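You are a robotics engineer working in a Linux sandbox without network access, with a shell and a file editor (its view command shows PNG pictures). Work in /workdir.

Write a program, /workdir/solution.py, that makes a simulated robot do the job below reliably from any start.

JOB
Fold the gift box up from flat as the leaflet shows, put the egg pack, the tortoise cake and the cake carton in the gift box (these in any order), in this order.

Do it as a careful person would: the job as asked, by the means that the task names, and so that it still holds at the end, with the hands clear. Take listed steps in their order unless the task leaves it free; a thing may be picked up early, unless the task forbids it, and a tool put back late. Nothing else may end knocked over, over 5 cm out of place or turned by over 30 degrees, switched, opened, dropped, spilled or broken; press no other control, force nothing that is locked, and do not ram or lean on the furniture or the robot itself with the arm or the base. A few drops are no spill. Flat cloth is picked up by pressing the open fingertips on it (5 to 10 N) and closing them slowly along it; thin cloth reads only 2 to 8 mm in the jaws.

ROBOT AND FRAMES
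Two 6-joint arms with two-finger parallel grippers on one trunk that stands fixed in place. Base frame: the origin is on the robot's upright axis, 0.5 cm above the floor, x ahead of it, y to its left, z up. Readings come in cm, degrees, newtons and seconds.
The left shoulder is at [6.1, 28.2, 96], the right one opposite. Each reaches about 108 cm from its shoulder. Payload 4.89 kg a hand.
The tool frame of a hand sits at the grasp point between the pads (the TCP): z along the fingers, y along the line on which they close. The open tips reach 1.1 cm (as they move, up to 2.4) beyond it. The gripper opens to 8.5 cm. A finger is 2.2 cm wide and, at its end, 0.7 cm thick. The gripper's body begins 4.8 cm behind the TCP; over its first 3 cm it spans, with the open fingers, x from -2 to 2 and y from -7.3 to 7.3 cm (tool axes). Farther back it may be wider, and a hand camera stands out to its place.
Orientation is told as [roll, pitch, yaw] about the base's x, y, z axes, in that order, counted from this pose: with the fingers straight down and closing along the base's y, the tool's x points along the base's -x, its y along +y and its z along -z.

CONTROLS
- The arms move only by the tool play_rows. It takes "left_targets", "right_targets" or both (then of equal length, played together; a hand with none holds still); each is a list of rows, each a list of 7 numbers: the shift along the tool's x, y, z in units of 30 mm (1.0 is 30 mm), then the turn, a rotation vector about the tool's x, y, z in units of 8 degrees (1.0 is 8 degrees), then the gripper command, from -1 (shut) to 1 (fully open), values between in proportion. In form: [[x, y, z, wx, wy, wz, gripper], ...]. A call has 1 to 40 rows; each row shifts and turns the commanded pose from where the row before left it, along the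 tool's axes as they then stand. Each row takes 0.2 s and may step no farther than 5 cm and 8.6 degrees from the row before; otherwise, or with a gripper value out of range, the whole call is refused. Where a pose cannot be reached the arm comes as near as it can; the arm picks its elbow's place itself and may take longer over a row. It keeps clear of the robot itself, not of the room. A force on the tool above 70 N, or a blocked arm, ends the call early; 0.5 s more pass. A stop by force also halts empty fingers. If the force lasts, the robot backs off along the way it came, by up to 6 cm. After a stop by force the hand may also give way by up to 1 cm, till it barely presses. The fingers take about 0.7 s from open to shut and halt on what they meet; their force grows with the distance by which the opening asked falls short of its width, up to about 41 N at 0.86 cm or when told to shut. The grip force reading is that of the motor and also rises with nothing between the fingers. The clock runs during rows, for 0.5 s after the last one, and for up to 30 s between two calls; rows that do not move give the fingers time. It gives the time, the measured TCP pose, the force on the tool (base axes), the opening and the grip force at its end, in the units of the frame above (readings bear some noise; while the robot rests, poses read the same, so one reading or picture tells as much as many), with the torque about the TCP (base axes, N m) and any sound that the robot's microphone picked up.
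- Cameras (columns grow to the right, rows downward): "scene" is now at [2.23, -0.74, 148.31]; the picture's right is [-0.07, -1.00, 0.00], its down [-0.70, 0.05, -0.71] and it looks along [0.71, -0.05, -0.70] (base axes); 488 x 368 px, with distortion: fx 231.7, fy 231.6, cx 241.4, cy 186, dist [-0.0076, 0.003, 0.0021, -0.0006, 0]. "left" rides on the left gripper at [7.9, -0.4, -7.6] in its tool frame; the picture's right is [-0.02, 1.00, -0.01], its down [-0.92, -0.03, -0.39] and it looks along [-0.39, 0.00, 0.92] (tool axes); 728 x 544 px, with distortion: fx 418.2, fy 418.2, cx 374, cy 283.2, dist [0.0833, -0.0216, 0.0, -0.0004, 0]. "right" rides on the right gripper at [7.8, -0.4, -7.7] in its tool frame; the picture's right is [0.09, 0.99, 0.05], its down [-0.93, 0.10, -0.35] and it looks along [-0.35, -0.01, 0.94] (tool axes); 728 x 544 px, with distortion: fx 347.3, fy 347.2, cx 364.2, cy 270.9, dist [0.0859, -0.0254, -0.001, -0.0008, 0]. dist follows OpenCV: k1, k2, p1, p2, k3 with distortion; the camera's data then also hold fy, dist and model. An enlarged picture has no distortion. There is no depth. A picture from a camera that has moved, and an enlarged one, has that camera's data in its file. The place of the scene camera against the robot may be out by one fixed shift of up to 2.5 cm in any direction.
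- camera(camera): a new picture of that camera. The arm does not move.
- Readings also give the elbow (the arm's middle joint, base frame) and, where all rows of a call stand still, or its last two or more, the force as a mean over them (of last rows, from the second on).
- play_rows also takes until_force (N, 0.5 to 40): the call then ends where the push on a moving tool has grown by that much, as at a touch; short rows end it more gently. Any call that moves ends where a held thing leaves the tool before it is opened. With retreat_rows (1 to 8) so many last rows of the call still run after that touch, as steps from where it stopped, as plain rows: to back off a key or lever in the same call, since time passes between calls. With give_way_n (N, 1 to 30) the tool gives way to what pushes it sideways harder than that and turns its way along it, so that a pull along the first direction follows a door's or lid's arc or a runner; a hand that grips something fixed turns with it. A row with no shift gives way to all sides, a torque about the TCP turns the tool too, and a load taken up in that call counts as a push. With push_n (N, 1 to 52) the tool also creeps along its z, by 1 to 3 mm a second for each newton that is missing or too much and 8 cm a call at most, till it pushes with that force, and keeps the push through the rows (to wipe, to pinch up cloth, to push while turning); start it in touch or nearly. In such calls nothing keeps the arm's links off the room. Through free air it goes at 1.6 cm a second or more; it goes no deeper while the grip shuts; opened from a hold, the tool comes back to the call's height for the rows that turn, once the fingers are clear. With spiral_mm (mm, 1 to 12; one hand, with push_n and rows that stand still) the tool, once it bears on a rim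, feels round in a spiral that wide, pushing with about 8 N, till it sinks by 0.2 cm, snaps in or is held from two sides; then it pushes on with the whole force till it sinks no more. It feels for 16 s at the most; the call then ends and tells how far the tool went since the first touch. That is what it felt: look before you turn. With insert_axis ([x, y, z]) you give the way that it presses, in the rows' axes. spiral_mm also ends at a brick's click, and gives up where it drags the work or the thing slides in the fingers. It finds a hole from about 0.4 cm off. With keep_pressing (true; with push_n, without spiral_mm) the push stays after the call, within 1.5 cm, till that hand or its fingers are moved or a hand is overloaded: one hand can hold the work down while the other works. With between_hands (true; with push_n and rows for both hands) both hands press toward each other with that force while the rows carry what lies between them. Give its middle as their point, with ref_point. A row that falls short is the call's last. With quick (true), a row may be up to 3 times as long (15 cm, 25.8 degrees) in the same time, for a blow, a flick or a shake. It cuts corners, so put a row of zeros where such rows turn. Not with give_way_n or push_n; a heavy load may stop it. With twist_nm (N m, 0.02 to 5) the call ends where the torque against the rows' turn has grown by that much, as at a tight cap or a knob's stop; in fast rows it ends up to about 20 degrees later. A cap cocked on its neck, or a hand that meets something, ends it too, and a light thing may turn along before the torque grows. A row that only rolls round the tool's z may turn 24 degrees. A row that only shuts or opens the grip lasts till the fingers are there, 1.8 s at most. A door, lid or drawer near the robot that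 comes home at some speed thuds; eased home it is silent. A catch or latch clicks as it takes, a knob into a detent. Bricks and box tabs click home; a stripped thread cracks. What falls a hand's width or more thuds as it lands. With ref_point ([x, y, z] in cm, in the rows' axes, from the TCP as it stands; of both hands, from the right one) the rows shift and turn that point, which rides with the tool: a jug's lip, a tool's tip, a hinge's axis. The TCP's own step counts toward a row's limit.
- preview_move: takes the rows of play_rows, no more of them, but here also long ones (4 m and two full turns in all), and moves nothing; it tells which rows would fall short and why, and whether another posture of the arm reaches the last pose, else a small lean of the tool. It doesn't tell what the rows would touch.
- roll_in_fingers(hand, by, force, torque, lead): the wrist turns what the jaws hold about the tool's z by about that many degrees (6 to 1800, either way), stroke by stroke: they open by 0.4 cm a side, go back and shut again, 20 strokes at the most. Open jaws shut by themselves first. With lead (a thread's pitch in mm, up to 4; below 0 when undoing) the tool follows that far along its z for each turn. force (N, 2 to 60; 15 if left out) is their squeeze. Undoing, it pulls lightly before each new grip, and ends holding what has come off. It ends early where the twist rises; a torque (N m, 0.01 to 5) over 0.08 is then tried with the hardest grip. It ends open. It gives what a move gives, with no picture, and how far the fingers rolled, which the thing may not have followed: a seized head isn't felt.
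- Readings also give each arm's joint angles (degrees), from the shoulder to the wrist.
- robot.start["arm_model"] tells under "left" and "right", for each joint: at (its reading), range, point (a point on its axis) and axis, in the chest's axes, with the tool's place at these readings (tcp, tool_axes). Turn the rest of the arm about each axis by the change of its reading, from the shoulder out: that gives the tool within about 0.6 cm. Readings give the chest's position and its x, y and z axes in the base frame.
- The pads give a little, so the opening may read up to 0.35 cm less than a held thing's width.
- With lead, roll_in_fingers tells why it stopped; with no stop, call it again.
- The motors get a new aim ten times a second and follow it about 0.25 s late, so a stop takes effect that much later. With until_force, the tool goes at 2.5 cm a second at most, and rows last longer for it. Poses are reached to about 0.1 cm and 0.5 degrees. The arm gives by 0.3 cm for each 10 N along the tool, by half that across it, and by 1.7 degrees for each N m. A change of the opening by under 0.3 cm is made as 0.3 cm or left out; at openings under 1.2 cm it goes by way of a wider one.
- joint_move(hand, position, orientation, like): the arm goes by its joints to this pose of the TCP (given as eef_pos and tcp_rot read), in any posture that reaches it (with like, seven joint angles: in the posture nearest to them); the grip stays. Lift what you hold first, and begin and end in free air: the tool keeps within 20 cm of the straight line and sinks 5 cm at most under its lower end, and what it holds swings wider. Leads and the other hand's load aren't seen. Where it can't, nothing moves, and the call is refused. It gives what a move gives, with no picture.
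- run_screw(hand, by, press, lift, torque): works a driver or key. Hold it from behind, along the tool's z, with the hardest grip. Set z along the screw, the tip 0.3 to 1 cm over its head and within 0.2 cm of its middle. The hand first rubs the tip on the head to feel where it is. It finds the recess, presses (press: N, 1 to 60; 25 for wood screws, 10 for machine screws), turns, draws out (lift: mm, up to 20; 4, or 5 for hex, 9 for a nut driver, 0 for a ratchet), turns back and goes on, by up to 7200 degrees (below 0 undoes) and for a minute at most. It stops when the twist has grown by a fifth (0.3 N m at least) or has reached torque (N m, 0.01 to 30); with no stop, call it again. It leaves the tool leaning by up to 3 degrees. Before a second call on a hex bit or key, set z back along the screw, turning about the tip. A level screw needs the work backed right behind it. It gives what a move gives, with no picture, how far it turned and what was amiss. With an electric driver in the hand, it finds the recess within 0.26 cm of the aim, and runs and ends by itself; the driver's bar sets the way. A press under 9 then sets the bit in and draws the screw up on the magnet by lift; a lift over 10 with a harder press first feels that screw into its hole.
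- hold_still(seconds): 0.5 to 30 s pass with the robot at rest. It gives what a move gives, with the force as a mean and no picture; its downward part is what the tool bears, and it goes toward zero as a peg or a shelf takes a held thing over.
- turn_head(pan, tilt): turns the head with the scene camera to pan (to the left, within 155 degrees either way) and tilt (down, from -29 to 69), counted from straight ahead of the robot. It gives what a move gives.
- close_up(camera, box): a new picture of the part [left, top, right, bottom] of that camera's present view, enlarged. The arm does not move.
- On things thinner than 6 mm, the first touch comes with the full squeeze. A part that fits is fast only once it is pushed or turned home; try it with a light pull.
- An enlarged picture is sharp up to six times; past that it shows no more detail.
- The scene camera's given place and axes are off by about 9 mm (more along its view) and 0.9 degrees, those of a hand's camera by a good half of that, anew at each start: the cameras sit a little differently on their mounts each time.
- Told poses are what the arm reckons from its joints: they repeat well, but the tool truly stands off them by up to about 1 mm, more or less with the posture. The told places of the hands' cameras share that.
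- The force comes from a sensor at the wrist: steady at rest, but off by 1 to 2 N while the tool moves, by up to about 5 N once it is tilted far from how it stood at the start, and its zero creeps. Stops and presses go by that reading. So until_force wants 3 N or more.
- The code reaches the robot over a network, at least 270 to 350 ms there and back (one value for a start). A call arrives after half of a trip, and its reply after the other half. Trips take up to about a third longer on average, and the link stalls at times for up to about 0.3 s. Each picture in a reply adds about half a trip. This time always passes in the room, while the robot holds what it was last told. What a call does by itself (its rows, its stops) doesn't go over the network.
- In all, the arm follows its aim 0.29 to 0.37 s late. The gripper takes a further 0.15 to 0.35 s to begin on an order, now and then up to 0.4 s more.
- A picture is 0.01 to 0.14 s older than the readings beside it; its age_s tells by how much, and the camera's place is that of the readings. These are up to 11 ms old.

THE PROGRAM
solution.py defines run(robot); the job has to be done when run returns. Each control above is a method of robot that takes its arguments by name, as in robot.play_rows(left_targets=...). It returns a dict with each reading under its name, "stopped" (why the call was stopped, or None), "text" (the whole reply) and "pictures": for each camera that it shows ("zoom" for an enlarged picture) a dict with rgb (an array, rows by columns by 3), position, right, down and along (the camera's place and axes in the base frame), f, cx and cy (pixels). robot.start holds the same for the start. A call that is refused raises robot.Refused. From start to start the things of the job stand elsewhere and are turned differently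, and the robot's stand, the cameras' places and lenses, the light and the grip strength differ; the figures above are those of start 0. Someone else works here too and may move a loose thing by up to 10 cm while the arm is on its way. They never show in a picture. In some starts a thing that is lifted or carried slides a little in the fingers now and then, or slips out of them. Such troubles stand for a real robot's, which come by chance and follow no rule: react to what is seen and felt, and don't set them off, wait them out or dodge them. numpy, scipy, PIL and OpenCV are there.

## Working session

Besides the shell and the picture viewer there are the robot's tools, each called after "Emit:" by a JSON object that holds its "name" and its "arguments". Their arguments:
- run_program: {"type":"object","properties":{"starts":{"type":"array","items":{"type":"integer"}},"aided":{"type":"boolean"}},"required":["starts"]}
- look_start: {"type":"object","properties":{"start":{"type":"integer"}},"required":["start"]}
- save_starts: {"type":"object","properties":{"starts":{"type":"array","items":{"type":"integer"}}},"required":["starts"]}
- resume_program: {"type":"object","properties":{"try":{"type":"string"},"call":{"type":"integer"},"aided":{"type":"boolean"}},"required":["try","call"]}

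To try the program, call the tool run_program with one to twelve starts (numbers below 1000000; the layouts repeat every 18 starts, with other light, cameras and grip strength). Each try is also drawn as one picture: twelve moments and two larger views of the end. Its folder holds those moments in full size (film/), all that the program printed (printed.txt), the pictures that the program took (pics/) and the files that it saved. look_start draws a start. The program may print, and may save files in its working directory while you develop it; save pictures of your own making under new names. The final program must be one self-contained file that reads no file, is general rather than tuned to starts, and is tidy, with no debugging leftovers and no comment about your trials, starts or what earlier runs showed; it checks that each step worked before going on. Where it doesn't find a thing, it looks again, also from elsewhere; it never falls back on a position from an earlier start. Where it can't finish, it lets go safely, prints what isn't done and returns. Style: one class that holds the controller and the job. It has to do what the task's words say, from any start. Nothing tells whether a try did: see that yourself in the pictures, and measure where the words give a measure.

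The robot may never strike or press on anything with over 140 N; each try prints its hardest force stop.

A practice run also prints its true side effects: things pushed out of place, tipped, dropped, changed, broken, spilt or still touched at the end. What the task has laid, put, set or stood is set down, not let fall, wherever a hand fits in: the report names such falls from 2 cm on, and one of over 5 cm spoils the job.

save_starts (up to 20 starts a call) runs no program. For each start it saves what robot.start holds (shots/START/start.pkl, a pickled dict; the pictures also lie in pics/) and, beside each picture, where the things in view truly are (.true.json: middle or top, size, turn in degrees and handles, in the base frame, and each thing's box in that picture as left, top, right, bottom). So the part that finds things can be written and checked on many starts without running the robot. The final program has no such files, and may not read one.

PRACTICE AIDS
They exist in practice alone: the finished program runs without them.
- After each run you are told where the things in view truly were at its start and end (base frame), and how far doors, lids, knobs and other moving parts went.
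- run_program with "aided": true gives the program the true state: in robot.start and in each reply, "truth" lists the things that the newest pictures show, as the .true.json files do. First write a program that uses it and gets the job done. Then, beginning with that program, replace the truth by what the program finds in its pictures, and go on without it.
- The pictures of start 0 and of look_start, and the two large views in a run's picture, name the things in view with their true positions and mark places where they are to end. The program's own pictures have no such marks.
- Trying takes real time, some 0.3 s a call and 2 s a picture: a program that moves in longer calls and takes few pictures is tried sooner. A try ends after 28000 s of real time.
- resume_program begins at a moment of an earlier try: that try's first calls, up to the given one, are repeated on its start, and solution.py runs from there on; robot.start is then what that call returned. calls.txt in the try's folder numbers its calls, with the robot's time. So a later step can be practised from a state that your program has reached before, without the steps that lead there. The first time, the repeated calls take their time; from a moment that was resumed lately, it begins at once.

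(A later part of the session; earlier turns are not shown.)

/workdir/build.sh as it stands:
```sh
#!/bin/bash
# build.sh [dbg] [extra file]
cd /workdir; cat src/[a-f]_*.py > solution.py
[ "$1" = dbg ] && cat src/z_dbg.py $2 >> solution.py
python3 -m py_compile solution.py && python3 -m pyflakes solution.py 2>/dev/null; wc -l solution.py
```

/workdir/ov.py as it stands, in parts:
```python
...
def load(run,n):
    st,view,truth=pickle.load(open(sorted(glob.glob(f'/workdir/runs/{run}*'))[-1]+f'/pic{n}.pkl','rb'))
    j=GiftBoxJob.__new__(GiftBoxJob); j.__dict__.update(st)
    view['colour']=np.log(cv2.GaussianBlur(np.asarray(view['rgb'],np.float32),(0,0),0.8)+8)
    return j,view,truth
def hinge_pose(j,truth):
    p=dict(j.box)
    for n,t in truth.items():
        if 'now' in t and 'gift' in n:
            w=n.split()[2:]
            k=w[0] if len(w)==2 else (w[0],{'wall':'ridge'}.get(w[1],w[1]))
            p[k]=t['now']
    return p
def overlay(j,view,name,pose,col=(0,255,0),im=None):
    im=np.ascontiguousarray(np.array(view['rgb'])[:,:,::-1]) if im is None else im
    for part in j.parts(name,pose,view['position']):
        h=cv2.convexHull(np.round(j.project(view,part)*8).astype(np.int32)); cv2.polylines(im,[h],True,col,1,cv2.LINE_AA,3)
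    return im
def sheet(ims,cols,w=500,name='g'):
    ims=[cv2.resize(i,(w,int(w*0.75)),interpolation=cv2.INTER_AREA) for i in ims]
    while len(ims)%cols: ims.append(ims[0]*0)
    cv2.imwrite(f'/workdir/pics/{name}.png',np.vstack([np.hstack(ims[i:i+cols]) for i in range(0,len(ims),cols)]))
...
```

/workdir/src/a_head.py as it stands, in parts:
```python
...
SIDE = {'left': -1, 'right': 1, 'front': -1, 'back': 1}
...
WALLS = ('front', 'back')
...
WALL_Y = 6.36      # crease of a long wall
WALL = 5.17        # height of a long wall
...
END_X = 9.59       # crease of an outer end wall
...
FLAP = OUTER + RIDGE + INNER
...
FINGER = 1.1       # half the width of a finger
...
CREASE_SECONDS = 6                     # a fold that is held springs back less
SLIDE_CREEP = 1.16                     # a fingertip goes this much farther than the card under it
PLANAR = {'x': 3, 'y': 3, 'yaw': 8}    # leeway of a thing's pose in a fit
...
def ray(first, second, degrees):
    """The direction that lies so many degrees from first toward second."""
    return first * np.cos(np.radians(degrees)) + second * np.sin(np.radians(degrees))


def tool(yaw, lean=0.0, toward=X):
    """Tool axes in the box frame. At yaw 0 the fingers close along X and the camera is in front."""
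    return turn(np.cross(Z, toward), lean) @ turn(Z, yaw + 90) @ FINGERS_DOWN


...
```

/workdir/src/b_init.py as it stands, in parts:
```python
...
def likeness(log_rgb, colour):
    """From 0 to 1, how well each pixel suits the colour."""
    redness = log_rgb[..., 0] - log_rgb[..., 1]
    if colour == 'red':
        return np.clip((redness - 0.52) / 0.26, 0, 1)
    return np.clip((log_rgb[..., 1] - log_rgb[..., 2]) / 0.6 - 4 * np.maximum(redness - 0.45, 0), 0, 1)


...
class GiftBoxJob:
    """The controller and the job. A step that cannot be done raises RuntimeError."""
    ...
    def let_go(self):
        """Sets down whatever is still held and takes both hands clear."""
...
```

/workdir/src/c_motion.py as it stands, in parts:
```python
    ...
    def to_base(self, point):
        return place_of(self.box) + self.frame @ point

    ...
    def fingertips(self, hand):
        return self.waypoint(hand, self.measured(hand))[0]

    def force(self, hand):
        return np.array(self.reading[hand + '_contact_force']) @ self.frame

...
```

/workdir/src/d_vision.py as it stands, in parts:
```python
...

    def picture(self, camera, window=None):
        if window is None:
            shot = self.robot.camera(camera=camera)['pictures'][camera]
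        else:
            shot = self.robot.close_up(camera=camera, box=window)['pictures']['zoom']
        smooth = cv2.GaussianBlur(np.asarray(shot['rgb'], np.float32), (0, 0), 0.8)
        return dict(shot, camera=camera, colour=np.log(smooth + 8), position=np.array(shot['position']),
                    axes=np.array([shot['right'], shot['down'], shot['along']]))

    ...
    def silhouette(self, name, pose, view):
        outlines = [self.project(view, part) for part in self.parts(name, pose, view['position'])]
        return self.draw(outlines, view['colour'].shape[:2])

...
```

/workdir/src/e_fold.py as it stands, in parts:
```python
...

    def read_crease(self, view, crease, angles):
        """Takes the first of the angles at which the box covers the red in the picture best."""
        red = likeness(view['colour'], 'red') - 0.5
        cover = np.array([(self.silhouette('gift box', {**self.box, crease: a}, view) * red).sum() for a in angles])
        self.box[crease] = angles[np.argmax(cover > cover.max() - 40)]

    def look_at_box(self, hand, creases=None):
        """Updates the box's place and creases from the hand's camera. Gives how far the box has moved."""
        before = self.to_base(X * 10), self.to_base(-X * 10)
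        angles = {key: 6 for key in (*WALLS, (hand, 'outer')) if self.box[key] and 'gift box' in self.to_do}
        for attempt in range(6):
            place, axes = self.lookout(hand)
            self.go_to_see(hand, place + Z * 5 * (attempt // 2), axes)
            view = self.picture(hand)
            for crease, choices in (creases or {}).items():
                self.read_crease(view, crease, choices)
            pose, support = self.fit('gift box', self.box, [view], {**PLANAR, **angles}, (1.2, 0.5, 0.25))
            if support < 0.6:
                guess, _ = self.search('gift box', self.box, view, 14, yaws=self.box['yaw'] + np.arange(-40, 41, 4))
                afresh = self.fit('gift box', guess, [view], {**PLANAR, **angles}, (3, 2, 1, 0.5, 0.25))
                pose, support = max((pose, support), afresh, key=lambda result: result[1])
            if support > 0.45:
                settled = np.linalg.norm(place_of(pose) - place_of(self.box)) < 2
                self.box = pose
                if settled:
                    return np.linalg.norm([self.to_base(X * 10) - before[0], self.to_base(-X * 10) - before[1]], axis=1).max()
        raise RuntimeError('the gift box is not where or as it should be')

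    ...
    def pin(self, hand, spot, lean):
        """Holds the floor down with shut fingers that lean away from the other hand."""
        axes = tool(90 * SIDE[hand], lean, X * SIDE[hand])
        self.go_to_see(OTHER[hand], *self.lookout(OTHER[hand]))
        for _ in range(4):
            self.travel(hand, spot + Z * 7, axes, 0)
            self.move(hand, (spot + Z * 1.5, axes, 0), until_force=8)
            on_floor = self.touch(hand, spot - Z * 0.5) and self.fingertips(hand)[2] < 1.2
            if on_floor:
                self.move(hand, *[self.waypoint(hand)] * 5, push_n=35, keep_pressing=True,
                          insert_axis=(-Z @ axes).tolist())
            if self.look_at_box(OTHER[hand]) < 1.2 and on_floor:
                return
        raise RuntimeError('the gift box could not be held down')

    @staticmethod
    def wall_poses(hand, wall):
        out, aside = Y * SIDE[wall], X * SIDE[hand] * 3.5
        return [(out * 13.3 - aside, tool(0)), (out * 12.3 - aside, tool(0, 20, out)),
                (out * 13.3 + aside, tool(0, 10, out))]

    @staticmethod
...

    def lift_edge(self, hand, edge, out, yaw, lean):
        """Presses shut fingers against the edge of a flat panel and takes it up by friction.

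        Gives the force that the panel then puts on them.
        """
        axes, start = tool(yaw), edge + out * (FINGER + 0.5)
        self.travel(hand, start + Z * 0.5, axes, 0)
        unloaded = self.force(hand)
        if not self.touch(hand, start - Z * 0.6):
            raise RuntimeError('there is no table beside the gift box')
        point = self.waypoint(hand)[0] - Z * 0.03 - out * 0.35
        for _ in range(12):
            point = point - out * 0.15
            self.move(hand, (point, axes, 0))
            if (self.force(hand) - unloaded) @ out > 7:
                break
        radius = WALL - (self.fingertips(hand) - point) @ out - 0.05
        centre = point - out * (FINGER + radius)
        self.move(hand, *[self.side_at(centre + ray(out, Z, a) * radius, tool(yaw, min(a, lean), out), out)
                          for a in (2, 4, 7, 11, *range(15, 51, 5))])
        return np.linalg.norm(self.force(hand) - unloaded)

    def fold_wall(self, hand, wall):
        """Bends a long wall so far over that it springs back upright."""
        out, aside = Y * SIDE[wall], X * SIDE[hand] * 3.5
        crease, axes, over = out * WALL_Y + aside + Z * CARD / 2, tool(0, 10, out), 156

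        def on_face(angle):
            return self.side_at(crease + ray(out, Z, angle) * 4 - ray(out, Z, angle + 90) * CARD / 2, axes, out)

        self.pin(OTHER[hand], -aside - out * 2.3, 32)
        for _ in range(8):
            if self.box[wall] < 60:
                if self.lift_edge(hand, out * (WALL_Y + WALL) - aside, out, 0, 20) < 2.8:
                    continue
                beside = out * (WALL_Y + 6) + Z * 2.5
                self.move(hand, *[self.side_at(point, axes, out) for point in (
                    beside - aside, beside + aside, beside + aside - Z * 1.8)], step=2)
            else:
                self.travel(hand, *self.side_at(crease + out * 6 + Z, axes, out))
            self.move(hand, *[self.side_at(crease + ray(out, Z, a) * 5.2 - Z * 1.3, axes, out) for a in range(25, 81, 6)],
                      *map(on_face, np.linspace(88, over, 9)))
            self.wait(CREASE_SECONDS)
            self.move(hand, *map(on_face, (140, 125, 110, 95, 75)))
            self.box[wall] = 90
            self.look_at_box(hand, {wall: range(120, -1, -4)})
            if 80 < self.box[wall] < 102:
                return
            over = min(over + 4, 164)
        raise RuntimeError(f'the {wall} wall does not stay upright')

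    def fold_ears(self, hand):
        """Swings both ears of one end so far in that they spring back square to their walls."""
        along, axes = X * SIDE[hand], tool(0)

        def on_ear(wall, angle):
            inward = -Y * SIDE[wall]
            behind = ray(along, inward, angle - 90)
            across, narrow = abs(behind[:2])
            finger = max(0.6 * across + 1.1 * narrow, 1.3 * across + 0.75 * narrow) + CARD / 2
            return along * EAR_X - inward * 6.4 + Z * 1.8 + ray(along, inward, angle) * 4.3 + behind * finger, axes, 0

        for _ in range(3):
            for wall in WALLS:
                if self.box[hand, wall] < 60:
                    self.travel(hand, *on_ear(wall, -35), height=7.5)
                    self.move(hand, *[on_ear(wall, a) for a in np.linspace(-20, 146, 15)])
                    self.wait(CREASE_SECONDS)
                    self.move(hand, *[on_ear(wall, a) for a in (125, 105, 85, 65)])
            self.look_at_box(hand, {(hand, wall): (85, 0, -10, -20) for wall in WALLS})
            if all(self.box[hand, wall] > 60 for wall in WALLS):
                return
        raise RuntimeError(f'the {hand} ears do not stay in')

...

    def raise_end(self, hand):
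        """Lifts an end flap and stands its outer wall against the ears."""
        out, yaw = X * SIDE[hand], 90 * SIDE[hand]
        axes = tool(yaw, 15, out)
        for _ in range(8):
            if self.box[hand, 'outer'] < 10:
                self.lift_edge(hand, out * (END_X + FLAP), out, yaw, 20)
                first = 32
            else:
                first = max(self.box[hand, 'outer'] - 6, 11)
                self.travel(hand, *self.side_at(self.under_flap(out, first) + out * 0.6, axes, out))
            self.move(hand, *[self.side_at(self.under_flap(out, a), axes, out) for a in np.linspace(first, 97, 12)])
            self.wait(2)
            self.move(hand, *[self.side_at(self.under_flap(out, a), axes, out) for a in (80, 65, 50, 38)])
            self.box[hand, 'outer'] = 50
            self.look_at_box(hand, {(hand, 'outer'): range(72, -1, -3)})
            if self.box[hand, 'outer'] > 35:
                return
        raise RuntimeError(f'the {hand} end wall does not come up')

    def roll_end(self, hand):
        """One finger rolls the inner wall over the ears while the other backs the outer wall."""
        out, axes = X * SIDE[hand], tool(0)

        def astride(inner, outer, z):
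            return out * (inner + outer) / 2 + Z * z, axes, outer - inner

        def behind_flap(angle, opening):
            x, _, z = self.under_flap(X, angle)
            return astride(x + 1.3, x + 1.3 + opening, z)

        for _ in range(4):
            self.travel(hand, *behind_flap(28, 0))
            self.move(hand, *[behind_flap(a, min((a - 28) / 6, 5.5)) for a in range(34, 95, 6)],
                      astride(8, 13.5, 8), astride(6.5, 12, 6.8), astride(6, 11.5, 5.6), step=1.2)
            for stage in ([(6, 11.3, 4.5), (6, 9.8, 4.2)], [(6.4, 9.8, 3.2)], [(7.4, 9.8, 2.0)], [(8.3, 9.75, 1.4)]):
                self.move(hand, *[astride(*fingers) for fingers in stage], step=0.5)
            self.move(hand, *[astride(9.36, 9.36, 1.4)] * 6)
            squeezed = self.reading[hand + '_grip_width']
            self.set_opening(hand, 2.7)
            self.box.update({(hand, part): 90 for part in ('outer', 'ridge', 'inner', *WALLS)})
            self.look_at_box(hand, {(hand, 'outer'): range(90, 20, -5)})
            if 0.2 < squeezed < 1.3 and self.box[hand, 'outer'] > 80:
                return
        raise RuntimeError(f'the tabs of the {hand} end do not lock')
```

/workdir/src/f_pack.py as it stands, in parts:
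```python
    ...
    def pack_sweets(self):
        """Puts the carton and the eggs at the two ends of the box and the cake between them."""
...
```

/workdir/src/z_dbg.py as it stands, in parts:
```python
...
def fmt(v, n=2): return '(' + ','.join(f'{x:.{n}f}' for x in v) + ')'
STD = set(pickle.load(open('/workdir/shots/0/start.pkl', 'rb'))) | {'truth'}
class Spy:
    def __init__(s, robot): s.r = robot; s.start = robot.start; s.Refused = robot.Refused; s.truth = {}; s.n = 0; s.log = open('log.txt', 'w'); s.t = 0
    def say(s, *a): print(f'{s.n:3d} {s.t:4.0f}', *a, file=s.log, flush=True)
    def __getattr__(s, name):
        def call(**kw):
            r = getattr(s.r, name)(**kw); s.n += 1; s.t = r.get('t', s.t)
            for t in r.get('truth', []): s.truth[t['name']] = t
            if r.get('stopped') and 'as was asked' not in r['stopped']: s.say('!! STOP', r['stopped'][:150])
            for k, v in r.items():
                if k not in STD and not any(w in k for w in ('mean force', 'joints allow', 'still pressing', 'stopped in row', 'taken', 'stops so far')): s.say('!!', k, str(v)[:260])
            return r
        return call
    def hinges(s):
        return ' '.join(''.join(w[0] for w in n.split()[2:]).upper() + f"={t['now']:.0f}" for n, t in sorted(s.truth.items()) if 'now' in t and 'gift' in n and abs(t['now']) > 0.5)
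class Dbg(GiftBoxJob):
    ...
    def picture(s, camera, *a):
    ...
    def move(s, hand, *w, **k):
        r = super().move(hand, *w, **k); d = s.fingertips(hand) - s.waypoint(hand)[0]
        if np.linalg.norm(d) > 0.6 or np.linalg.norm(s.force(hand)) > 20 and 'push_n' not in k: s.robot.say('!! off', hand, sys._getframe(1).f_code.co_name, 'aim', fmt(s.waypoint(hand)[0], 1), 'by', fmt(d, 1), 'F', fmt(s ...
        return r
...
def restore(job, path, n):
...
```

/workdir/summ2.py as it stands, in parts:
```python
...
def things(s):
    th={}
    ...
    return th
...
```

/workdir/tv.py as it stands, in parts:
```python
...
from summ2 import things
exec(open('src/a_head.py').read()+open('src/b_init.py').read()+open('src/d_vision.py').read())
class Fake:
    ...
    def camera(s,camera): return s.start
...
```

```bash
cd /workdir && sed -n '166,215p' runs/018_start17/solution.py; sed -n '/^def run/,$p' runs/019_start17/solution.py | tail -30; grep -ri "click\|sound\|heard" runs/019_start17/*.txt | head; head -c 600 runs/019_start17/calls.txt
```

```text
        arc = lambda a: (o + (r - pre) * (out * cs(a)[0] + Z * cs(a)[1]), None, None)
        c.go(**{h: [arc(a) for a in (2, 4, 7, 11, 15)]}, tag='15')
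        if (force(c, h) - f0) @ out > need * 0.5: break
    c.go(**{h: [arc(a) for a in np.arange(20, upto + 0.1, 5)]}, tag='lifted')
    return o
def corner(p, R, inward):
    """pose with the closed tips' leading side edge at p"""
    return tip(np.asarray(p, float) - R[:, 0] * np.sign(R[:, 0] @ inward) * 1.1, R)
def leaned(R, d, deg): return rot(np.cross(Z, d), deg) @ R
def lift_edge(c, h, hinge, out, r, R, upto, need=7.0, z0=9, maxlean=20):
    hinge = np.array(hinge, float); out = np.array(out, float)
    s = hinge + out * (r + 0.6)
    c.go(**{h: [corner(s + Z * z0, R, -out)]})
    for attempt in range(4):
        c.go(**{h: [corner(s + Z * 3, R, -out), corner(s + Z * 0.5, R, -out)]})
        f0 = force(c, h)
        c.go(**{h: [corner(s - Z * 0.5, R, -out)]}, step=0.2, until_force=4)
        p = c.L(c.cmd[h][0]) - Z * 0.03 - out * 0.3
        for i in range(12):
            p = p - out * 0.15
            c.go(**{h: [(p, None, None)]}, step=0.15)
            if (force(c, h) - f0) @ out > need: break
        c.show('edge', [h])
        q = c.L(c.pose(h)[0]); pre = (q - p) @ out + 0.05
        o = p - Z * TIP - out * (1.1 + r - pre)
        arc = lambda a: corner(o + (r - pre) * (out * cs(a)[0] + Z * cs(a)[1]), leaned(R, out, min(a, maxlean)), -out)
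        c.go(**{h: [arc(a) for a in (2, 4, 7, 11, *np.arange(15, upto + 0.1, 5))]}, tag='lifted')
        ang(c)
        if np.linalg.norm(force(c, h) - f0) > need * 0.4: break
    c.go(**{h: [corner(o + (r + 0.5) * (out * cs(upto - 5)[0] + Z * cs(upto - 5)[1]), leaned(R, out, maxlean), -out), corner(o + out * (r + 0.8) + Z * 2.5, leaned(R, out, 10), -out)]}, step=1)
    ang(c)
    return o
def ang(c, tag=''):
    s = f'   <{tag}> '
    for t in c.last.get('truth', []):
        if 'now' in t and 'gift' in t['name'] and abs(t['now']) > 0.5:
            s += ''.join(w[0] for w in t['name'].split()[2:]).upper() + f"={t['now']:.0f} "
        elif t['name'] == 'gift box':
            s += f"box={fmt(c.L(t['centre']), 1)} yaw={t['yaw']} tilt={t['tilt']} "
    print(s)
def wall(c, h, x, sy, R, over):
    out = Y * sy
    o = lift_edge(c, h, (x, sy * 6.36, 0), out, 5.15, R, 45)
    o[2] = 0
    d = lambda a: out * cs(a)[0] + Z * cs(a)[1]
    Q = leaned(R, out, 10)
    path = [corner(o + out * 5.8 + Z * 0.9, Q, -out)] + [corner(o + 5.2 * d(a) - Z * 1.3, Q, -out) for a in range(25, 81, 5)] + [corner(o + 3.9 * d(a) - d(a + 90) * 0.09, Q, -out) for a in np.linspace(88, over, 5)]
    c.go(**{h: path}, tag='over'); ang(c)
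    c.go(**{h: [corner(o + 3.9 * d(a), Q, -out) for a in (95, 80, 65)] + [corner(o + out * 2 + Z * 8, R, -out)]}); ang(c)
def ear(c, h, sx, sy, R, over):
def run(robot):
    c = resume(robot, 17, [60.4, -19.8, 74.3], -82.3)
    wait(c, 0.5); reframe(c); ang(c)
    sweep(c, 'right', 1, tool(90))
    c.peek(p=(9, 0, 3), half=12)
    R = tool(0)
    S = lambda *a: straddle(1, R, *a)
    c.go(right=[S(17, 22, 8)])
    c.go(right=[S(11, 16, 8), S(8, 13.5, 7.6), S(6.5, 12, 6.6), S(6, 11.5, 5.5)], step=1, tag='a'); ang(c)
    c.go(right=[S(6, 11.3, 4.5), S(6, 9.8, 4.2)], step=0.5, tag='b'); ang(c)
    c.peek(p=(9, 0, 3), half=12)
    c.go(right=[S(6.4, 9.8, 3.2)], step=0.5, tag='c'); ang(c)
    c.go(right=[S(7.4, 9.8, 2.0)], step=0.5, tag='d'); ang(c)
    aim(c, 'right', (8, 0, 3), 8)
    c.go(right=[S(8.3, 9.75, 1.4)], step=0.5, tag='e'); ang(c)
    c.go(right=[S(9.36, 9.36, 1.4)] * 4, step=0.5, tag='f'); ang(c)
    print(c.last['text'][-600:])
    c.go(right=[S(8, 10.7, 1.4)] * 3 + [S(8, 10.7, 8)], step=2, tag='g'); ang(c)
    c.peek(p=(9, 0, 3), half=12)
1 1.2 s play_rows
2 6.0 s play_rows
3 7.9 s play_rows
4 10.7 s play_rows
5 12.4 s play_rows
6 14.2 s play_rows
7 16.0 s play_rows
8 17.2 s play_rows
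9 18.3 s play_rows
10 19.6 s play_rows
11 23.0 s play_rows
12 24.7 s play_rows
13 26.6 s play_rows
14 28.4 s play_rows
15 29.6 s play_rows
16 30.7 s play_rows
17 31.9 s play_rows
18 33.0 s play_rows
19 36.4 s play_rows
20 38.2 s play_rows
21 44.0 s play_rows
22 52.9 s hold_still
23 55.3 s play_rows
24 57.7 s play_rows
25 59.9 s play_rows
26 61.9 s play_rows
27 64.3 s play_rows
28 66.7 s play_rows
29 68.6 s play_rows
30 70.4 s play_rows
31 71.7 s p
```

```bash
cd /workdir && grep -n "def flap" -A8 runs/018_start17/solution.py; grep -n "def sweep" -A12 runs/019_start17/solution.py; grep -n "def straddle" -A5 runs/019_start17/solution.py; sed -n '85,102p' runs/025_start17/calls.txt | tr '\n' ';'
```

```text
259:def flap(c, h, sx, R):
260-    out = X * sx
261-    lift_edge(c, h, (sx * 15.0, 0, 0), out, 5.35, R, 85, need=6)
262-def run(robot):
263-    c = Ctl(robot); c.scene = robot.start['pictures']['scene']
264-    c.frame([59.8, -19.8, 74.3], -82.8)
265-    RL = tool(-90, 25, 180); RR = tool(0)
266-    c.go(right=[tip((5, -13, 25), RR)])
267-    hold(c, 'left', (-3, 3), RL)
263:def sweep(c, h, sx, R, a0=18):
264-    out = X * sx
265-    d = lambda a: out * cs(a)[0] + Z * cs(a)[1]
266-    Q = leaned(R, out, 15)
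267-    o = out * 9.59; t = out * 9.4 + Z * 5.45
268-    c.go(**{h: [corner(o + 10.7 * d(a) - Z * 1.5, Q, -out) for a in np.linspace(a0, 96, 14)]}, tag='up'); ang(c)
269-    c.go(**{h: [corner(t + 4.0 * d(a), Q, -out) for a in np.linspace(110, 175, 6)]}, tag='over'); ang(c)
270-    c.peek(p=(sx * 9, 0, 3), half=12)
271-    wait(c, 5)
272-    c.go(**{h: [corner(t + 4.0 * d(140), Q, -out), corner(out * 10 + Z * 9, Q, -out), corner(out * 17 + Z * 9, Q, -out)]}, step=2, tag='off'); ang(c)
273-def straddle(sx, R, xin, xout, z):
274-    g = xout - xin
275-    return (X * sx * (xin + xout) / 2 + Z * (z + ext(g)), R, g)
273:def straddle(sx, R, xin, xout, z):
274-    g = xout - xin
275-    return (X * sx * (xin + xout) / 2 + Z * (z + ext(g)), R, g)
276-def run(robot):
277-    c = resume(robot, 17, [60.4, -19.8, 74.3], -82.3)
278-    wait(c, 0.5); reframe(c); ang(c)
85 218.3 s play_rows;86 225.2 s hold_still;87 227.0 s play_rows;88 231.1 s play_rows;89 231.6 s camera;90 234.4 s play_rows;91 236.2 s play_rows;92 237.4 s play_rows;93 238.7 s play_rows;94 239.9 s play_rows;95 241.1 s play_rows;96 244.5 s play_rows;97 247.8 s play_rows;98 250.8 s hold_still;99 252.6 s play_rows;100 254.9 s play_rows;101 255.2 s camera;102 258.1 s play_rows;
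```

```bash
cd /workdir && python3 - <<'E'
import re
p='src/e_fold.py'; s=open(p).read()
def rep(a,b):
    global s
    assert s.count(a)==1,(a,s.count(a)); s=s.replace(a,b)
rep('''    def read_crease(self, view, crease, angles):
        """Takes the first of the angles at which the box covers the red in the picture best."""
        red = likeness(view['colour'], 'red') - 0.5
        cover = np.array([(self.silhouette('gift box', {**self.box, crease: a}, view) * red).sum() for a in angles])
        self.box[crease] = angles[np.argmax(cover > cover.max() - 40)]

    def look_at_box(self, hand, creases=None):
        """Updates the box's place and creases from the hand's camera. Gives how far the box has moved."""
        before = self.to_base(X * 10), self.to_base(-X * 10)
        angles = {key: 6 for key in (*WALLS, (hand, 'outer')) if self.box[key] and 'gift box' in self.to_do}
''','''    def read_creases(self, view, choices):
        """Takes the first choice of crease angles with which the box covers the red in the picture best."""
        red = likeness(view['colour'], 'red') - 0.5
        cover = np.array([(self.silhouette('gift box', {**self.box, **angles}, view) * red).sum() for angles in choices])
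        self.box.update(choices[np.argmax(cover > cover.max() - 40)])

    def look_at_box(self, hand, *creases):
        """Updates the box's place and creases from the hand's camera. Gives how far the box has moved."""
        before = self.to_base(X * 10), self.to_base(-X * 10)
''')
rep('''            for crease, choices in (creases or {}).items():
                self.read_crease(view, crease, choices)
''','''            for choices in creases:
                self.read_creases(view, choices)
            angles = {key: 6 for key in (*WALLS, (hand, 'outer'), (hand, 'inner'))
                      if self.box[key] and 'gift box' in self.to_do}
''')
rep("{wall: range(120, -1, -4)}","[{wall: a} for a in range(120, -1, -4)]")
rep("{(hand, wall): (85, 0, -10, -20) for wall in WALLS}","*[[{(hand, wall): a} for a in (85, 0, -10, -20)] for wall in WALLS]")
rep('''                          insert_axis=(-Z @ axes).tolist())
''','''                          insert_axis=(-Z @ axes).tolist())
                self.aim[hand] = self.aim[hand][0] - Z * PRESS_SAG, self.aim[hand][1]
''')
rep('''    def lift_edge(self, hand, edge, out, yaw, lean):''','''    def lift_edge(self, hand, crease, length, out, yaw, bow=0.0):''')
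rep('''        Gives the force that the panel then puts on them.
        """
        axes, start = tool(yaw), edge + out * (FINGER + 0.5)''','''        The panel may get shorter by bow on the way. Gives the force that it then puts on the fingers.
        """
        axes, start = tool(yaw), crease + out * (length + FINGER + 0.5)''')
rep("radius = WALL - (","radius = length - (")
rep("centre + ray(out, Z, a) * radius, tool(yaw, min(a, lean), out), out)","centre + ray(out, Z, a) * (radius - bow * a / 50), tool(yaw, min(a, 20), out), out)")
rep("self.lift_edge(hand, out * (WALL_Y + WALL) - aside, out, 0, 20)","self.lift_edge(hand, out * WALL_Y - aside, WALL, out, 0)")
rep('''                self.lift_edge(hand, out * (END_X + FLAP), out, yaw, 20)
                first = 32
''','''                self.lift_edge(hand, out * END_X, FLAP, out, yaw, bow=0.3)
                first = 56
''')
rep('''            self.box[hand, 'outer'] = 50
            self.look_at_box(hand, {(hand, 'outer'): range(72, -1, -3)})
''','''            self.look_at_box(hand, self.flap_choices(hand))
''')
rep('''            self.box[wall] = 90
''','')
rep('''    def raise_end(self, hand):''','''    @staticmethod
    def flap_choices(hand):
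        return [{(hand, 'outer'): outer, (hand, 'ridge'): 0, (hand, 'inner'): inner}
                for inner in (2, 20, 45, 80) for outer in range(72, -1, -4)]

    def raise_end(self, hand):''')
rep('''            self.box.update({(hand, part): 90 for part in ('outer', 'ridge', 'inner', *WALLS)})
            self.look_at_box(hand, {(hand, 'outer'): range(90, 20, -5)})
''','''            locked = {(hand, part): 90 for part in ('outer', 'ridge', 'inner', *WALLS)}
            self.look_at_box(hand, [locked] + self.flap_choices(hand))
''')
open(p,'w').write(s)
p='src/a_head.py'; s=open(p).read()
rep("SLIDE_CREEP =","PRESS_SAG = 1.9                        # how far the arm's aim sinks while it holds the box down\nSLIDE_CREEP =")
open(p,'w').write(s)
p='src/d_vision.py'; s=open(p).read()
rep('''    def picture(self, camera, window=None):
        if window is None:
            shot = self.robot.camera(camera=camera)['pictures'][camera]
        else:
            shot = self.robot.close_up(camera=camera, box=window)['pictures']['zoom']
''','''    def picture(self, camera):
        shot = self.robot.camera(camera=camera)['pictures'][camera]
''')
open(p,'w').write(s)
p='src/z_dbg.py'; s=open(p).read()
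rep('''        if np.linalg.norm(d) > 0.6 or''','''        if sys._getframe(1).f_code.co_name in VERBOSE: s.robot.say('       mv', fmt(s.fingertips(hand), 1), 'w', s.reading[hand + '_grip_width'], s.reading[hand + '_grasp_force'], 'F', fmt(s.force(hand), 0), s.robot.hinges() if 'gift box' in s.to_do else '')
        if np.linalg.norm(d) > 0.6 or''')
rep("class Spy:","VERBOSE = []\nclass Spy:")
open(p,'w').write(s)
E
cat > dev/r1.py <<'E'
VERBOSE += ['roll_end', 'raise_end', 'place', 'push_to_end']
def run(robot):
    j = Dbg(Spy(robot)); restore(j, '025_start17', 89); j.robot.n = 88
    j.aim['right'] = j.aim['right'][0] - Z * PRESS_SAG, j.aim['right'][1]
    near, far = 'right', 'left'
    try:
        j.raise_end(far)
        j.pin(far, X * SIDE[far] * 4.5, 22)
        j.raise_end(near)
        j.roll_end(near)
        j.pin(near, X * SIDE[near] * 4, 22)
        j.roll_end(far)
        j.to_do.remove('gift box')
        j.pack_sweets()
    except RuntimeError as e: print(e)
    j.let_go()
E
./build.sh dbg dev/r1.py
```

```text
925 solution.py
```

Emit:
{"name": "resume_program", "arguments": {"try": "025_start17", "call": 88, "aided": true}}

```text
start 17: the program ran to its end; ended at 453 s after 106 calls; force stops 0; side effects: none; picture: runs/026_start17/film.png
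truly, at the start (base frame, cm): gift box middle [59.8, -19.8, 74.4], turned -83.0 degrees; egg pack middle [66.4, 16.6, 77.4], turned -122.0 degrees; gift box inside top [60.2, -19.8, 74.5], turned -83.0 degrees; tortoise cake middle [56.6, 16.1, 76.0], turned 60.0 degrees; cake carton middle [47.8, 18.0, 76.8], turned -171.0 degrees; sweets tray middle [57.0, 17.0, 75.0], turned -100.0 degrees; gift box front wall middle [51.0, -21.0, 74.4], turned to 0.0 degrees (shut 90.0, open 0.0); gift box right front ear middle [52.7, -33.0, 74.4], turned to 0.0 degrees (shut 90.0, open 0.0); gift box right outer wall middle [61.4, -31.9, 74.4], turned to 0.0 degrees (shut 90.0, open 0.0); gift box right wall top middle [61.8, -34.7, 74.4], turned to 0.0 degrees (shut 90.0, open 0.0); gift box right inner wall middle [62.1, -37.5, 74.4], turned to 0.0 degrees (shut 90.0, open 0.0); gift box left front ear middle [49.6, -8.9, 74.4], turned to 0.0 degrees (shut 90.0, open 0.0); gift box left inner wall middle [57.5, -2.1, 74.4], turned to 0.0 degrees (shut 90.0, open 0.0); gift box left outer wall middle [58.3, -7.7, 74.4], turned to 0.0 degrees (shut 90.0, open 0.0); gift box back wall middle [68.7, -18.7, 74.4], turned to 0.0 degrees (shut 90.0, open 0.0); gift box right back ear middle [70.1, -30.7, 74.4], turned to 0.0 degrees (shut 90.0, open 0.0)
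truly, at the end (base frame, cm): gift box middle [60.5, -20.9, 74.4], turned -83.0 degrees; egg pack middle [66.4, 16.6, 77.4], turned -122.0 degrees; gift box inside top [60.9, -20.9, 74.5], turned -83.0 degrees; tortoise cake middle [56.6, 16.1, 76.0], turned 60.0 degrees; cake carton middle [47.8, 18.0, 76.8], turned -171.0 degrees; gift box right inner wall middle [62.3, -35.2, 81.1], turned to 3.8 degrees (shut 90.0, open 0.0); gift box right wall top middle [62.1, -33.8, 78.7], turned to 5.9 degrees (shut 90.0, open 0.0); gift box left inner wall middle [58.6, -5.6, 80.2], turned to 2.0 degrees (shut 90.0, open 0.0); gift box right back ear middle [65.5, -30.0, 77.2], turned to 84.3 degrees (shut 90.0, open 0.0); gift box right front ear middle [57.9, -30.9, 77.1], turned to 85.1 degrees (shut 90.0, open 0.0); gift box right outer wall middle [61.9, -32.1, 76.5], turned to 50.8 degrees (shut 90.0, open 0.0); gift box left wall top middle [58.8, -7.4, 78.1], turned to 6.2 degrees (shut 90.0, open 0.0); gift box left front ear middle [55.6, -11.9, 77.1], turned to 84.2 degrees (shut 90.0, open 0.0); gift box left back ear middle [63.1, -10.9, 77.2], turned to 84.4 degrees (shut 90.0, open 0.0); gift box left outer wall middle [59.1, -9.5, 76.2], turned to 41.4 degrees (shut 90.0, open 0.0); gift box front wall middle [54.0, -21.8, 77.0], turned to 84.7 degrees (shut 90.0, open 0.0)
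truly, parts that move: gift box front wall turns from 90 (shut) to 0 (open) degrees: 0 at the start, 0 to 152.3 on the way, 84.7 at the end; gift box right front ear turns from 90 (shut) to 0 (open) degrees: 0 at the start, -38.5 to 145 on the way, 85.1 at the end; gift box right outer wall turns from 90 (shut) to 0 (open) degrees: 0 at the start, 0 to 90.5 on the way, 50.8 at the end; gift box right wall top turns from 90 (shut) to 0 (open) degrees: 0 at the start, 0 to 16.1 on the way, 5.9 at the end; gift box right inner wall turns from 90 (shut) to 0 (open) degrees: 0 at the start, 0 to 12.5 on the way, 3.8 at the end; gift box left front ear turns from 90 (shut) to 0 (open) degrees: 0 at the start, -38.5 to 143.6 on the way, 84.2 at the end; gift box left inner wall turns from 90 (shut) to 0 (open) degrees: 0 at the start, -1.2 to 13.2 on the way, 2 at the end; gift box left outer wall turns from 90 (shut) to 0 (open) degrees: 0 at the start, 0 to 90.5 on the way, 41.4 at the end
the right end wall does not come up
```

```bash
cd /workdir; cat $(ls -d runs/* | tail -1)/log.txt | cut -c1-200 | sed 's/BW=8. FW=8. //' | head -130
```

```text
 95  244 lift_edge@88 left -> 1.2 | LBE=84 LFE=84 LIW=-1 LWT=2 RBE=84 RFE=85
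 96  247        mv (-9.4,-0.0,8.7) w 0.0 20.2 F (-1,0,-0) LBE=84 LFE=84 LIW=-1 LWT=2 RBE=84 RFE=85
 97  250 wait@96 -> None | LBE=84 LFE=84 LIW=-1 LWT=2 RBE=84 RFE=85
 98  252        mv (-19.1,-0.1,4.7) w 0.0 19.8 F (-1,0,-0) LBE=84 LFE=84 LIW=-1 LWT=2 RBE=84 RFE=85
100  254      fit gift box left err=(0.04,0.02,0.02) yaw+0.4 q=0.88 front=85.99 back=85.63 inner=2.43
106  266 lift_edge@100 left -> 2.2 | LBE=84 LFE=84 LIW=13 LOW=34 LWT=19 RBE=84 RFE=85
107  269        mv (-9.4,-0.1,8.6) w 0.0 15.1 F (-2,1,-0) LBE=90 LFE=90 LIW=8 LOW=90 LWT=13 RBE=84 RFE=85
108  272 wait@107 -> None | LBE=90 LFE=90 LIW=8 LOW=90 LWT=13 RBE=84 RFE=85
109  274        mv (-19.0,-0.0,4.6) w 0.0 19.0 F (-1,0,-0) LBE=85 LFE=84 LIW=2 LOW=48 LWT=6 RBE=84 RFE=85
111  276      fit gift box left err=(-0.10,0.07,0.02) yaw+0.4 q=0.81 front=84.79 back=85.58 outer=50.39 inner=5.50
111  276 raise_end@88 left -> None | LBE=85 LFE=84 LIW=2 LOW=48 LWT=6 RBE=84 RFE=85
119  295      fit gift box right err=(-0.02,0.03,0.02) yaw+0.1 q=0.76 front=84.78 back=85.17
119  295 pin@111 left -> None | LBE=84 LFE=84 LIW=2 LOW=42 LWT=6 RBE=84 RFE=85
125  307 lift_edge@119 right -> 0.7 | LBE=84 LFE=84 LIW=2 LOW=42 LWT=6 RBE=84 RFE=85 RIW=1 RWT=3
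126  311        mv (9.3,-0.0,8.7) w 0.0 20.2 F (-0,-1,1) LBE=84 LFE=84 LIW=2 LOW=42 LWT=6 RBE=84 RFE=85 RIW=1 RWT=3
127  314 wait@126 -> None | LBE=84 LFE=84 LIW=2 LOW=42 LWT=6 RBE=84 RFE=85 RIW=1 RWT=3
128  315        mv (19.1,-0.1,4.6) w 0.0 19.9 F (-1,-1,1) LBE=84 LFE=84 LIW=2 LOW=42 LWT=6 RBE=84 RFE=85 RIW=1 RWT=3
130  318      fit gift box right err=(0.11,0.11,0.02) yaw+0.0 q=0.98 front=84.68 back=85.25 inner=4.41
137  331 lift_edge@130 right -> 2.0 | LBE=84 LFE=84 LIW=2 LOW=42 LWT=6 RBE=84 RFE=85 RIW=12 ROW=37 RWT=16
138  334        mv (9.3,-0.0,8.6) w 0.0 15.0 F (1,-1,1) LBE=84 LFE=84 LIW=2 LOW=42 LWT=6 RBE=90 RFE=90 RIW=9 ROW=90 RWT=12
139  337 wait@138 -> None | LBE=84 LFE=84 LIW=2 LOW=42 LWT=6 RBE=90 RFE=90 RIW=9 ROW=90 RWT=12
140  339        mv (19.1,-0.0,4.6) w 0.0 20.4 F (-0,-1,1) LBE=84 LFE=84 LIW=2 LOW=42 LWT=6 RBE=90 RFE=85 RIW=4 ROW=48 RWT=6
142  342      fit gift box right err=(-0.01,0.12,0.02) yaw+0.1 q=0.52 front=83.37 back=85.88 outer=27.77 inner=2.61
142  342      search gift box 1.03
142  342      fit gift box right err=(-0.05,0.50,0.02) yaw+0.1 q=0.46 front=78.81 back=90.07 outer=21.53 inner=1.54
144  350        mv (9.3,0.0,8.6) w 0.0 15.6 F (1,-1,1) LBE=84 LFE=84 LIW=2 LOW=41 LWT=6 RBE=90 RFE=90 RIW=9 ROW=90 RWT=13
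145  353 wait@144 -> None | LBE=84 LFE=84 LIW=2 LOW=41 LWT=6 RBE=90 RFE=90 RIW=9 ROW=90 RWT=13
146  355        mv (19.0,-0.0,4.6) w 0.0 19.4 F (-0,-1,1) LBE=84 LFE=84 LIW=2 LOW=41 LWT=6 RBE=84 RFE=90 RIW=4 ROW=50 RWT=6
148  358      fit gift box right err=(0.01,0.19,0.02) yaw+0.1 q=0.53 front=82.78 back=86.21 outer=22.38 inner=20.97
148  358      search gift box 1.08
148  358      fit gift box right err=(0.01,0.18,0.02) yaw+0.1 q=0.52 front=82.89 back=86.08 outer=22.55 inner=21.41
150  366        mv (9.3,0.1,8.6) w 0.0 19.4 F (1,-1,1) LBE=84 LFE=84 LIW=2 LOW=41 LWT=6 RBE=90 RFE=90 RIW=9 ROW=90 RWT=12
151  369 wait@150 -> None | LBE=84 LFE=84 LIW=2 LOW=41 LWT=6 RBE=90 RFE=90 RIW=9 ROW=90 RWT=12
152  370        mv (19.1,-0.0,4.6) w 0.0 19.4 F (-1,-1,1) LBE=84 LFE=84 LIW=2 LOW=41 LWT=7 RBE=84 RFE=90 RIW=4 ROW=51 RWT=6
154  373      fit gift box right err=(0.04,0.21,0.02) yaw+0.1 q=0.53 front=82.72 back=86.14 outer=22.42 inner=20.71
154  373      search gift box 1.07
154  373      fit gift box right err=(0.03,0.21,0.02) yaw+0.1 q=0.52 front=82.67 back=86.18 outer=22.59 inner=20.23
156  380        mv (9.3,0.0,8.6) w 0.0 15.1 F (1,-1,1) LBE=84 LFE=84 LIW=2 LOW=41 LWT=7 RBE=90 RFE=90 RIW=9 ROW=90 RWT=12
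157  383 wait@156 -> None | LBE=84 LFE=84 LIW=2 LOW=41 LWT=7 RBE=90 RFE=90 RIW=9 ROW=90 RWT=12
158  385        mv (19.1,-0.0,4.6) w 0.0 20.0 F (-1,-1,1) LBE=84 LFE=84 LIW=2 LOW=41 LWT=7 RBE=84 RFE=90 RIW=4 ROW=51 RWT=6
160  387      fit gift box right err=(0.04,0.25,0.02) yaw+0.0 q=0.53 front=82.28 back=86.22 outer=22.65 inner=21.40
160  387      search gift box 1.08
160  387      fit gift box right err=(0.04,0.25,0.02) yaw+0.0 q=0.53 front=82.28 back=86.22 outer=22.64 inner=21.39
162  394        mv (9.3,-0.0,8.7) w 0.0 18.9 F (1,-0,1) LBE=84 LFE=84 LIW=2 LOW=41 LWT=7 RBE=90 RFE=90 RIW=8 ROW=90 RWT=12
163  397 wait@162 -> None | LBE=84 LFE=84 LIW=2 LOW=41 LWT=7 RBE=90 RFE=90 RIW=8 ROW=90 RWT=12
164  399        mv (19.1,-0.0,4.6) w 0.0 20.1 F (-0,-1,1) LBE=84 LFE=84 LIW=2 LOW=41 LWT=7 RBE=84 RFE=90 RIW=4 ROW=51 RWT=6
166  401      fit gift box right err=(0.01,0.34,0.02) yaw+0.0 q=0.48 front=80.85 back=87.40 inner=45.00
166  401      search gift box 1.05
166  401      fit gift box right err=(0.01,0.94,0.02) yaw+0.1 q=0.46 front=73.45 back=94.03 inner=45.68
181  424 lift_edge@166 right -> 1.7 | LBE=84 LFE=84 LIW=2 LOW=41 LWT=7 RBE=84 RFE=90 RIW=4 ROW=54 RWT=6
182  427        mv (9.3,-0.0,8.6) w 0.0 15.2 F (1,-1,1) LBE=84 LFE=84 LIW=2 LOW=41 LWT=7 RBE=90 RFE=90 RIW=8 ROW=90 RWT=12
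183  430 wait@182 -> None | LBE=84 LFE=84 LIW=2 LOW=41 LWT=7 RBE=90 RFE=90 RIW=8 ROW=90 RWT=12
184  432        mv (19.1,0.0,4.6) w 0.0 17.9 F (-0,-1,1) LBE=84 LFE=84 LIW=2 LOW=41 LWT=7 RBE=84 RFE=90 RIW=4 ROW=51 RWT=6
186  434      fit gift box right err=(0.02,0.32,0.02) yaw-0.0 q=0.52 front=81.63 back=86.68 outer=22.14 inner=21.01
186  434      search gift box 1.07
186  434      fit gift box right err=(0.02,0.33,0.02) yaw-0.0 q=0.52 front=81.49 back=86.80 outer=21.91 inner=21.16
188  441        mv (9.3,-0.0,8.6) w 0.0 14.9 F (1,-1,1) LBE=84 LFE=84 LIW=2 LOW=41 LWT=7 RBE=90 RFE=90 RIW=9 ROW=90 RWT=12
189  444 wait@188 -> None | LBE=84 LFE=84 LIW=2 LOW=41 LWT=7 RBE=90 RFE=90 RIW=9 ROW=90 RWT=12
190  446        mv (19.2,0.0,4.6) w 0.0 20.6 F (-1,-1,1) LBE=84 LFE=84 LIW=2 LOW=41 LWT=7 RBE=84 RFE=90 RIW=4 ROW=51 RWT=6
192  448      fit gift box right err=(0.04,0.28,0.02) yaw-0.0 q=0.54 front=81.97 back=86.25 outer=22.16 inner=21.80
192  448      search gift box 1.07
192  448      fit gift box right err=(0.06,1.08,0.02) yaw-0.1 q=0.44 front=72.00 back=95.04 outer=5.61 inner=19.74
```

```bash
cd /workdir && cat > t1.py <<'E'
from ov import *
ims=[]
for n in (111,142):
    j,v,t=load('026',n); ims.append(overlay(j,v,'gift box',hinge_pose(j,t)))
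    r=v['colour'][...,0]-v['colour'][...,1]; gb=v['colour'][...,1]-v['colour'][...,2]
    ims.append(cv2.applyColorMap(np.uint8(np.clip(r/1.5,0,1)*255),cv2.COLORMAP_JET))
    ims.append(cv2.applyColorMap(np.uint8(np.clip(gb+0.5,0,1)*255),cv2.COLORMAP_JET))
    for y in range(40,330,20): print(n,y,v['rgb'][y-1:y+2,360:380].mean((0,1)).round(),r[y,360:380].mean().round(2),gb[y,360:380].mean().round(2))
sheet(ims,3)
E
python3 t1.py
```

```text
111 40 [147. 102.  78.] 0.35 0.25
111 60 [148. 100.  75.] 0.36 0.26
111 80 [149. 100.  74.] 0.37 0.27
111 100 [138.  91.  66.] 0.39 0.29
111 120 [116.  75.  54.] 0.4 0.29
111 140 [85. 18. 19.] 1.28 -0.03
111 160 [78. 14. 15.] 1.37 -0.06
111 180 [57.  7. 10.] 1.49 -0.18
111 200 [12.  1.  2.] 0.68 -0.1
111 220 [23.  6.  3.] 0.83 0.17
111 240 [32.  3.  5.] 1.33 -0.19
111 260 [39.  3.  5.] 1.45 -0.18
111 280 [85. 18. 19.] 1.29 -0.04
111 300 [125.  33.  35.] 1.17 -0.04
111 320 [142.  40.  41.] 1.13 -0.01
142 40 [74. 34. 23.] 0.68 0.31
142 60 [76. 36. 24.] 0.66 0.31
142 80 [87. 45. 31.] 0.58 0.31
142 100 [75. 35. 24.] 0.67 0.29
142 120 [63. 25. 16.] 0.75 0.32
142 140 [62. 24. 16.] 0.77 0.3
142 160 [60. 22. 15.] 0.81 0.27
142 180 [53. 16. 13.] 0.91 0.14
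142 200 [40. 11.  9.] 0.94 0.07
142 220 [153.  47.  56.] 1.07 -0.14
142 240 [145.  48.  55.] 1.0 -0.12
142 260 [115.  32.  39.] 1.11 -0.16
142 280 [27.  5.  7.] 1.03 -0.19
142 300 [141.  80.  67.] 0.6 0.13
142 320 [150.  44.  53.] 1.1 -0.15
```

View /workdir/pics/g.png

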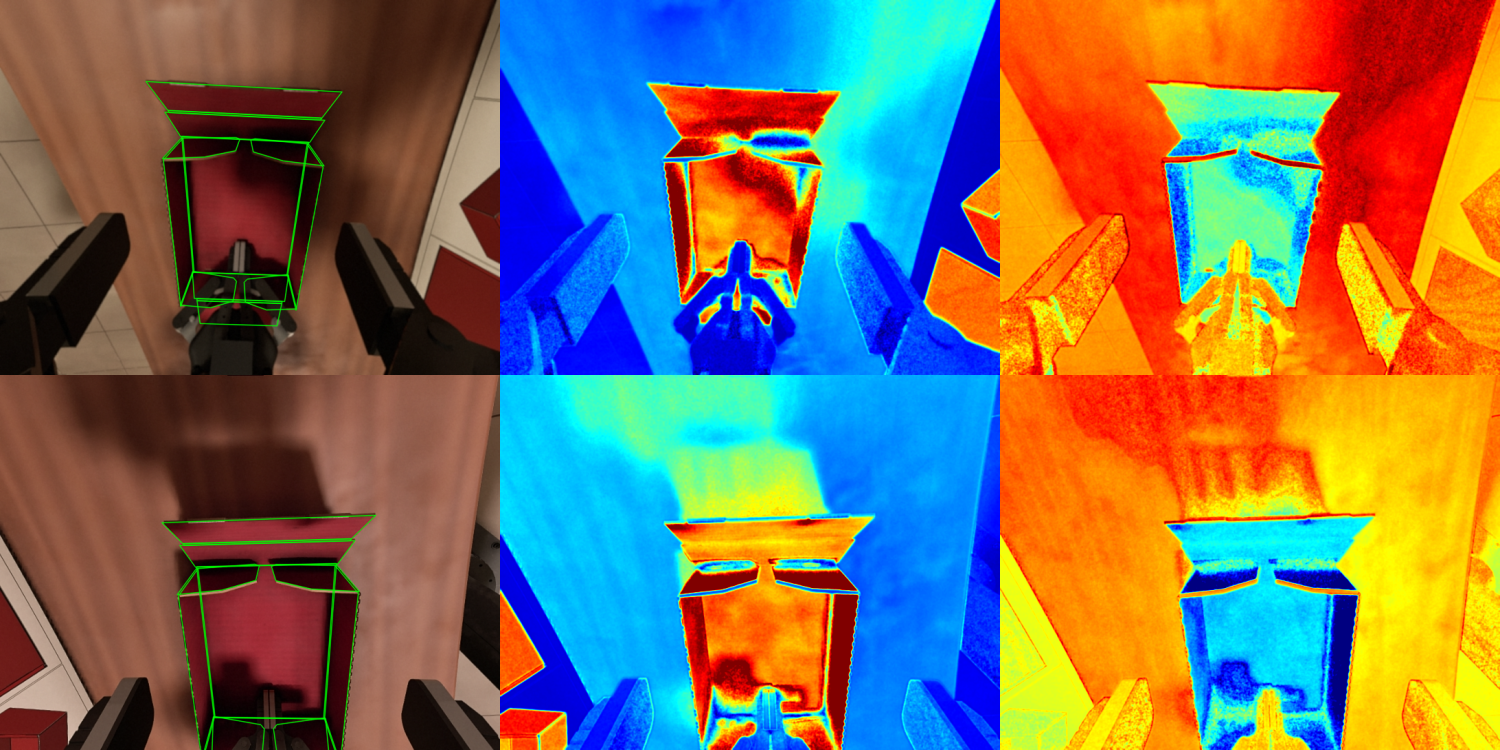

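```bash
cd /workdir && cat tv.py | head -40; cat > t2.py <<'E'
from ov import *
from summ2 import things
import json
class R: pass
rows=[]
for s in range(36):
    st=pickle.load(open(f'shots/{s}/start.pkl','rb')); r=R(); r.start=st; r.camera=lambda camera: st
    j=GiftBoxJob(r); t=things(s)['gift box']
    j.box.update(x=t['centre'][0],y=t['centre'][1],z=t['foot_top_z'][0],yaw=t['yaw'])
    for cam in ('scene','left','right'):
        v=j.picture(cam); m=j.silhouette('gift box',j.box,v); k=13 if cam=='scene' else 31
        i=cv2.erode(m,np.ones((k,k)))>0; o=(cv2.dilate(m,np.ones((2*k,2*k)))-cv2.dilate(m,np.ones((k,k))))>0
        if i.sum()<200: continue
        c=v['colour']; rg=c[...,0]-c[...,1]; gb=c[...,1]-c[...,2]
        if np.median(rg[i])<0.5: continue
        rows.append([np.median(rg[i]),np.median(gb[i]),np.median(rg[o]),np.median(gb[o])])
rows=np.array(rows); print(len(rows))
for w in (0,0.5,1,1.5,2):
    a=rows[:,0]-w*rows[:,1]; b=rows[:,2]-w*rows[:,3]
    print(w,'box',np.percentile(a,[0,5,50,95,100]).round(2),'table',np.percentile(b,[0,5,50,95,100]).round(2),'diff',np.percentile(a-b,[0,5,50,100]).round(2))
E
python3 t2.py
```

```text
import sys,pickle,time,numpy as np,cv2,json
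from summ2 import things
exec(open('src/a_head.py').read()+open('src/b_init.py').read()+open('src/d_vision.py').read())
class Fake:
    def __init__(s,n): s.start=pickle.load(open(f'shots/{n}/start.pkl','rb'))
    def camera(s,camera): return s.start
def err(p,t): return f"d=({p['x']-t['centre'][0]:.1f},{p['y']-t['centre'][1]:.1f},{p['z']-t['foot_top_z'][0]:.1f}) a={(p['yaw']-t['yaw']+90)%180-90:.0f}"
if __name__=='__main__':
  for s in range(36):
    j=GiftBoxJob(Fake(s)); th=things(s); t0=time.time()
    v=j.picture('scene')
    p,sc=j.search('gift box',{**j.box,'x':65,'y':0},v,55,heights=range(62,90,4))
    o=f"{s} {err(p,th['gift box'])} s={sc:.2f}"
    p,q=j.fit('gift box',p,[v],{'x':5,'y':5,'z':5,'yaw':8},(2,1,.5))
    o+=f" > {err(p,th['gift box'])} q={q:.2f} t={time.time()-t0:.1f}"
    v=j.picture('left')
    for n in ('cake carton','egg pack','tortoise cake'):
        t=th[n]; c=np.array(t['centre'])
        if not j.in_view(v,j.project(v,c),35): continue
        p={'x':c[0]+3,'y':c[1]-4,'z':t['foot_top_z'][0],'yaw':0,'scale':1}
        p,sc=j.search(n,p,v,18,avoid=[(np.array(th['egg pack']['centre']),4)] if n[0]=='t' else [])
        p,q=j.fit(n,p,[v],{'x':1,'y':1,'yaw':8,'scale':.1},(.4,.25),n[0]!='c')
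        o+=f" | {n[:3]} {np.hypot(p['x']-c[0],p['y']-c[1]):.1f} {(p['yaw']-t['yaw']+90)%180-90 if n[0]!='t' else 0:.0f} s={sc:.2f} q={q:.2f}"
    print(o)
101
0 box [0.75 0.82 0.97 1.24 1.36] table [0.15 0.2  0.35 0.48 0.52] diff [0.42 0.51 0.63 0.88]
0.5 box [0.44 0.58 0.84 1.31 1.45] table [-0.4  -0.21  0.15  0.36  0.4 ] diff [0.38 0.45 0.79 1.18]
1 box [0.   0.29 0.75 1.4  1.56] table [-0.99 -0.7  -0.04  0.28  0.33] diff [0.13 0.31 0.95 1.65]
1.5 box [-0.44 -0.08  0.65  1.48  1.69] table [-1.57 -1.2  -0.27  0.2   0.3 ] diff [-0.12  0.17  1.1   2.16]
2 box [-0.91 -0.45  0.55  1.57  1.83] table [-2.16 -1.7  -0.49  0.1   0.27] diff [-0.37  0.03  1.26  2.68]
```

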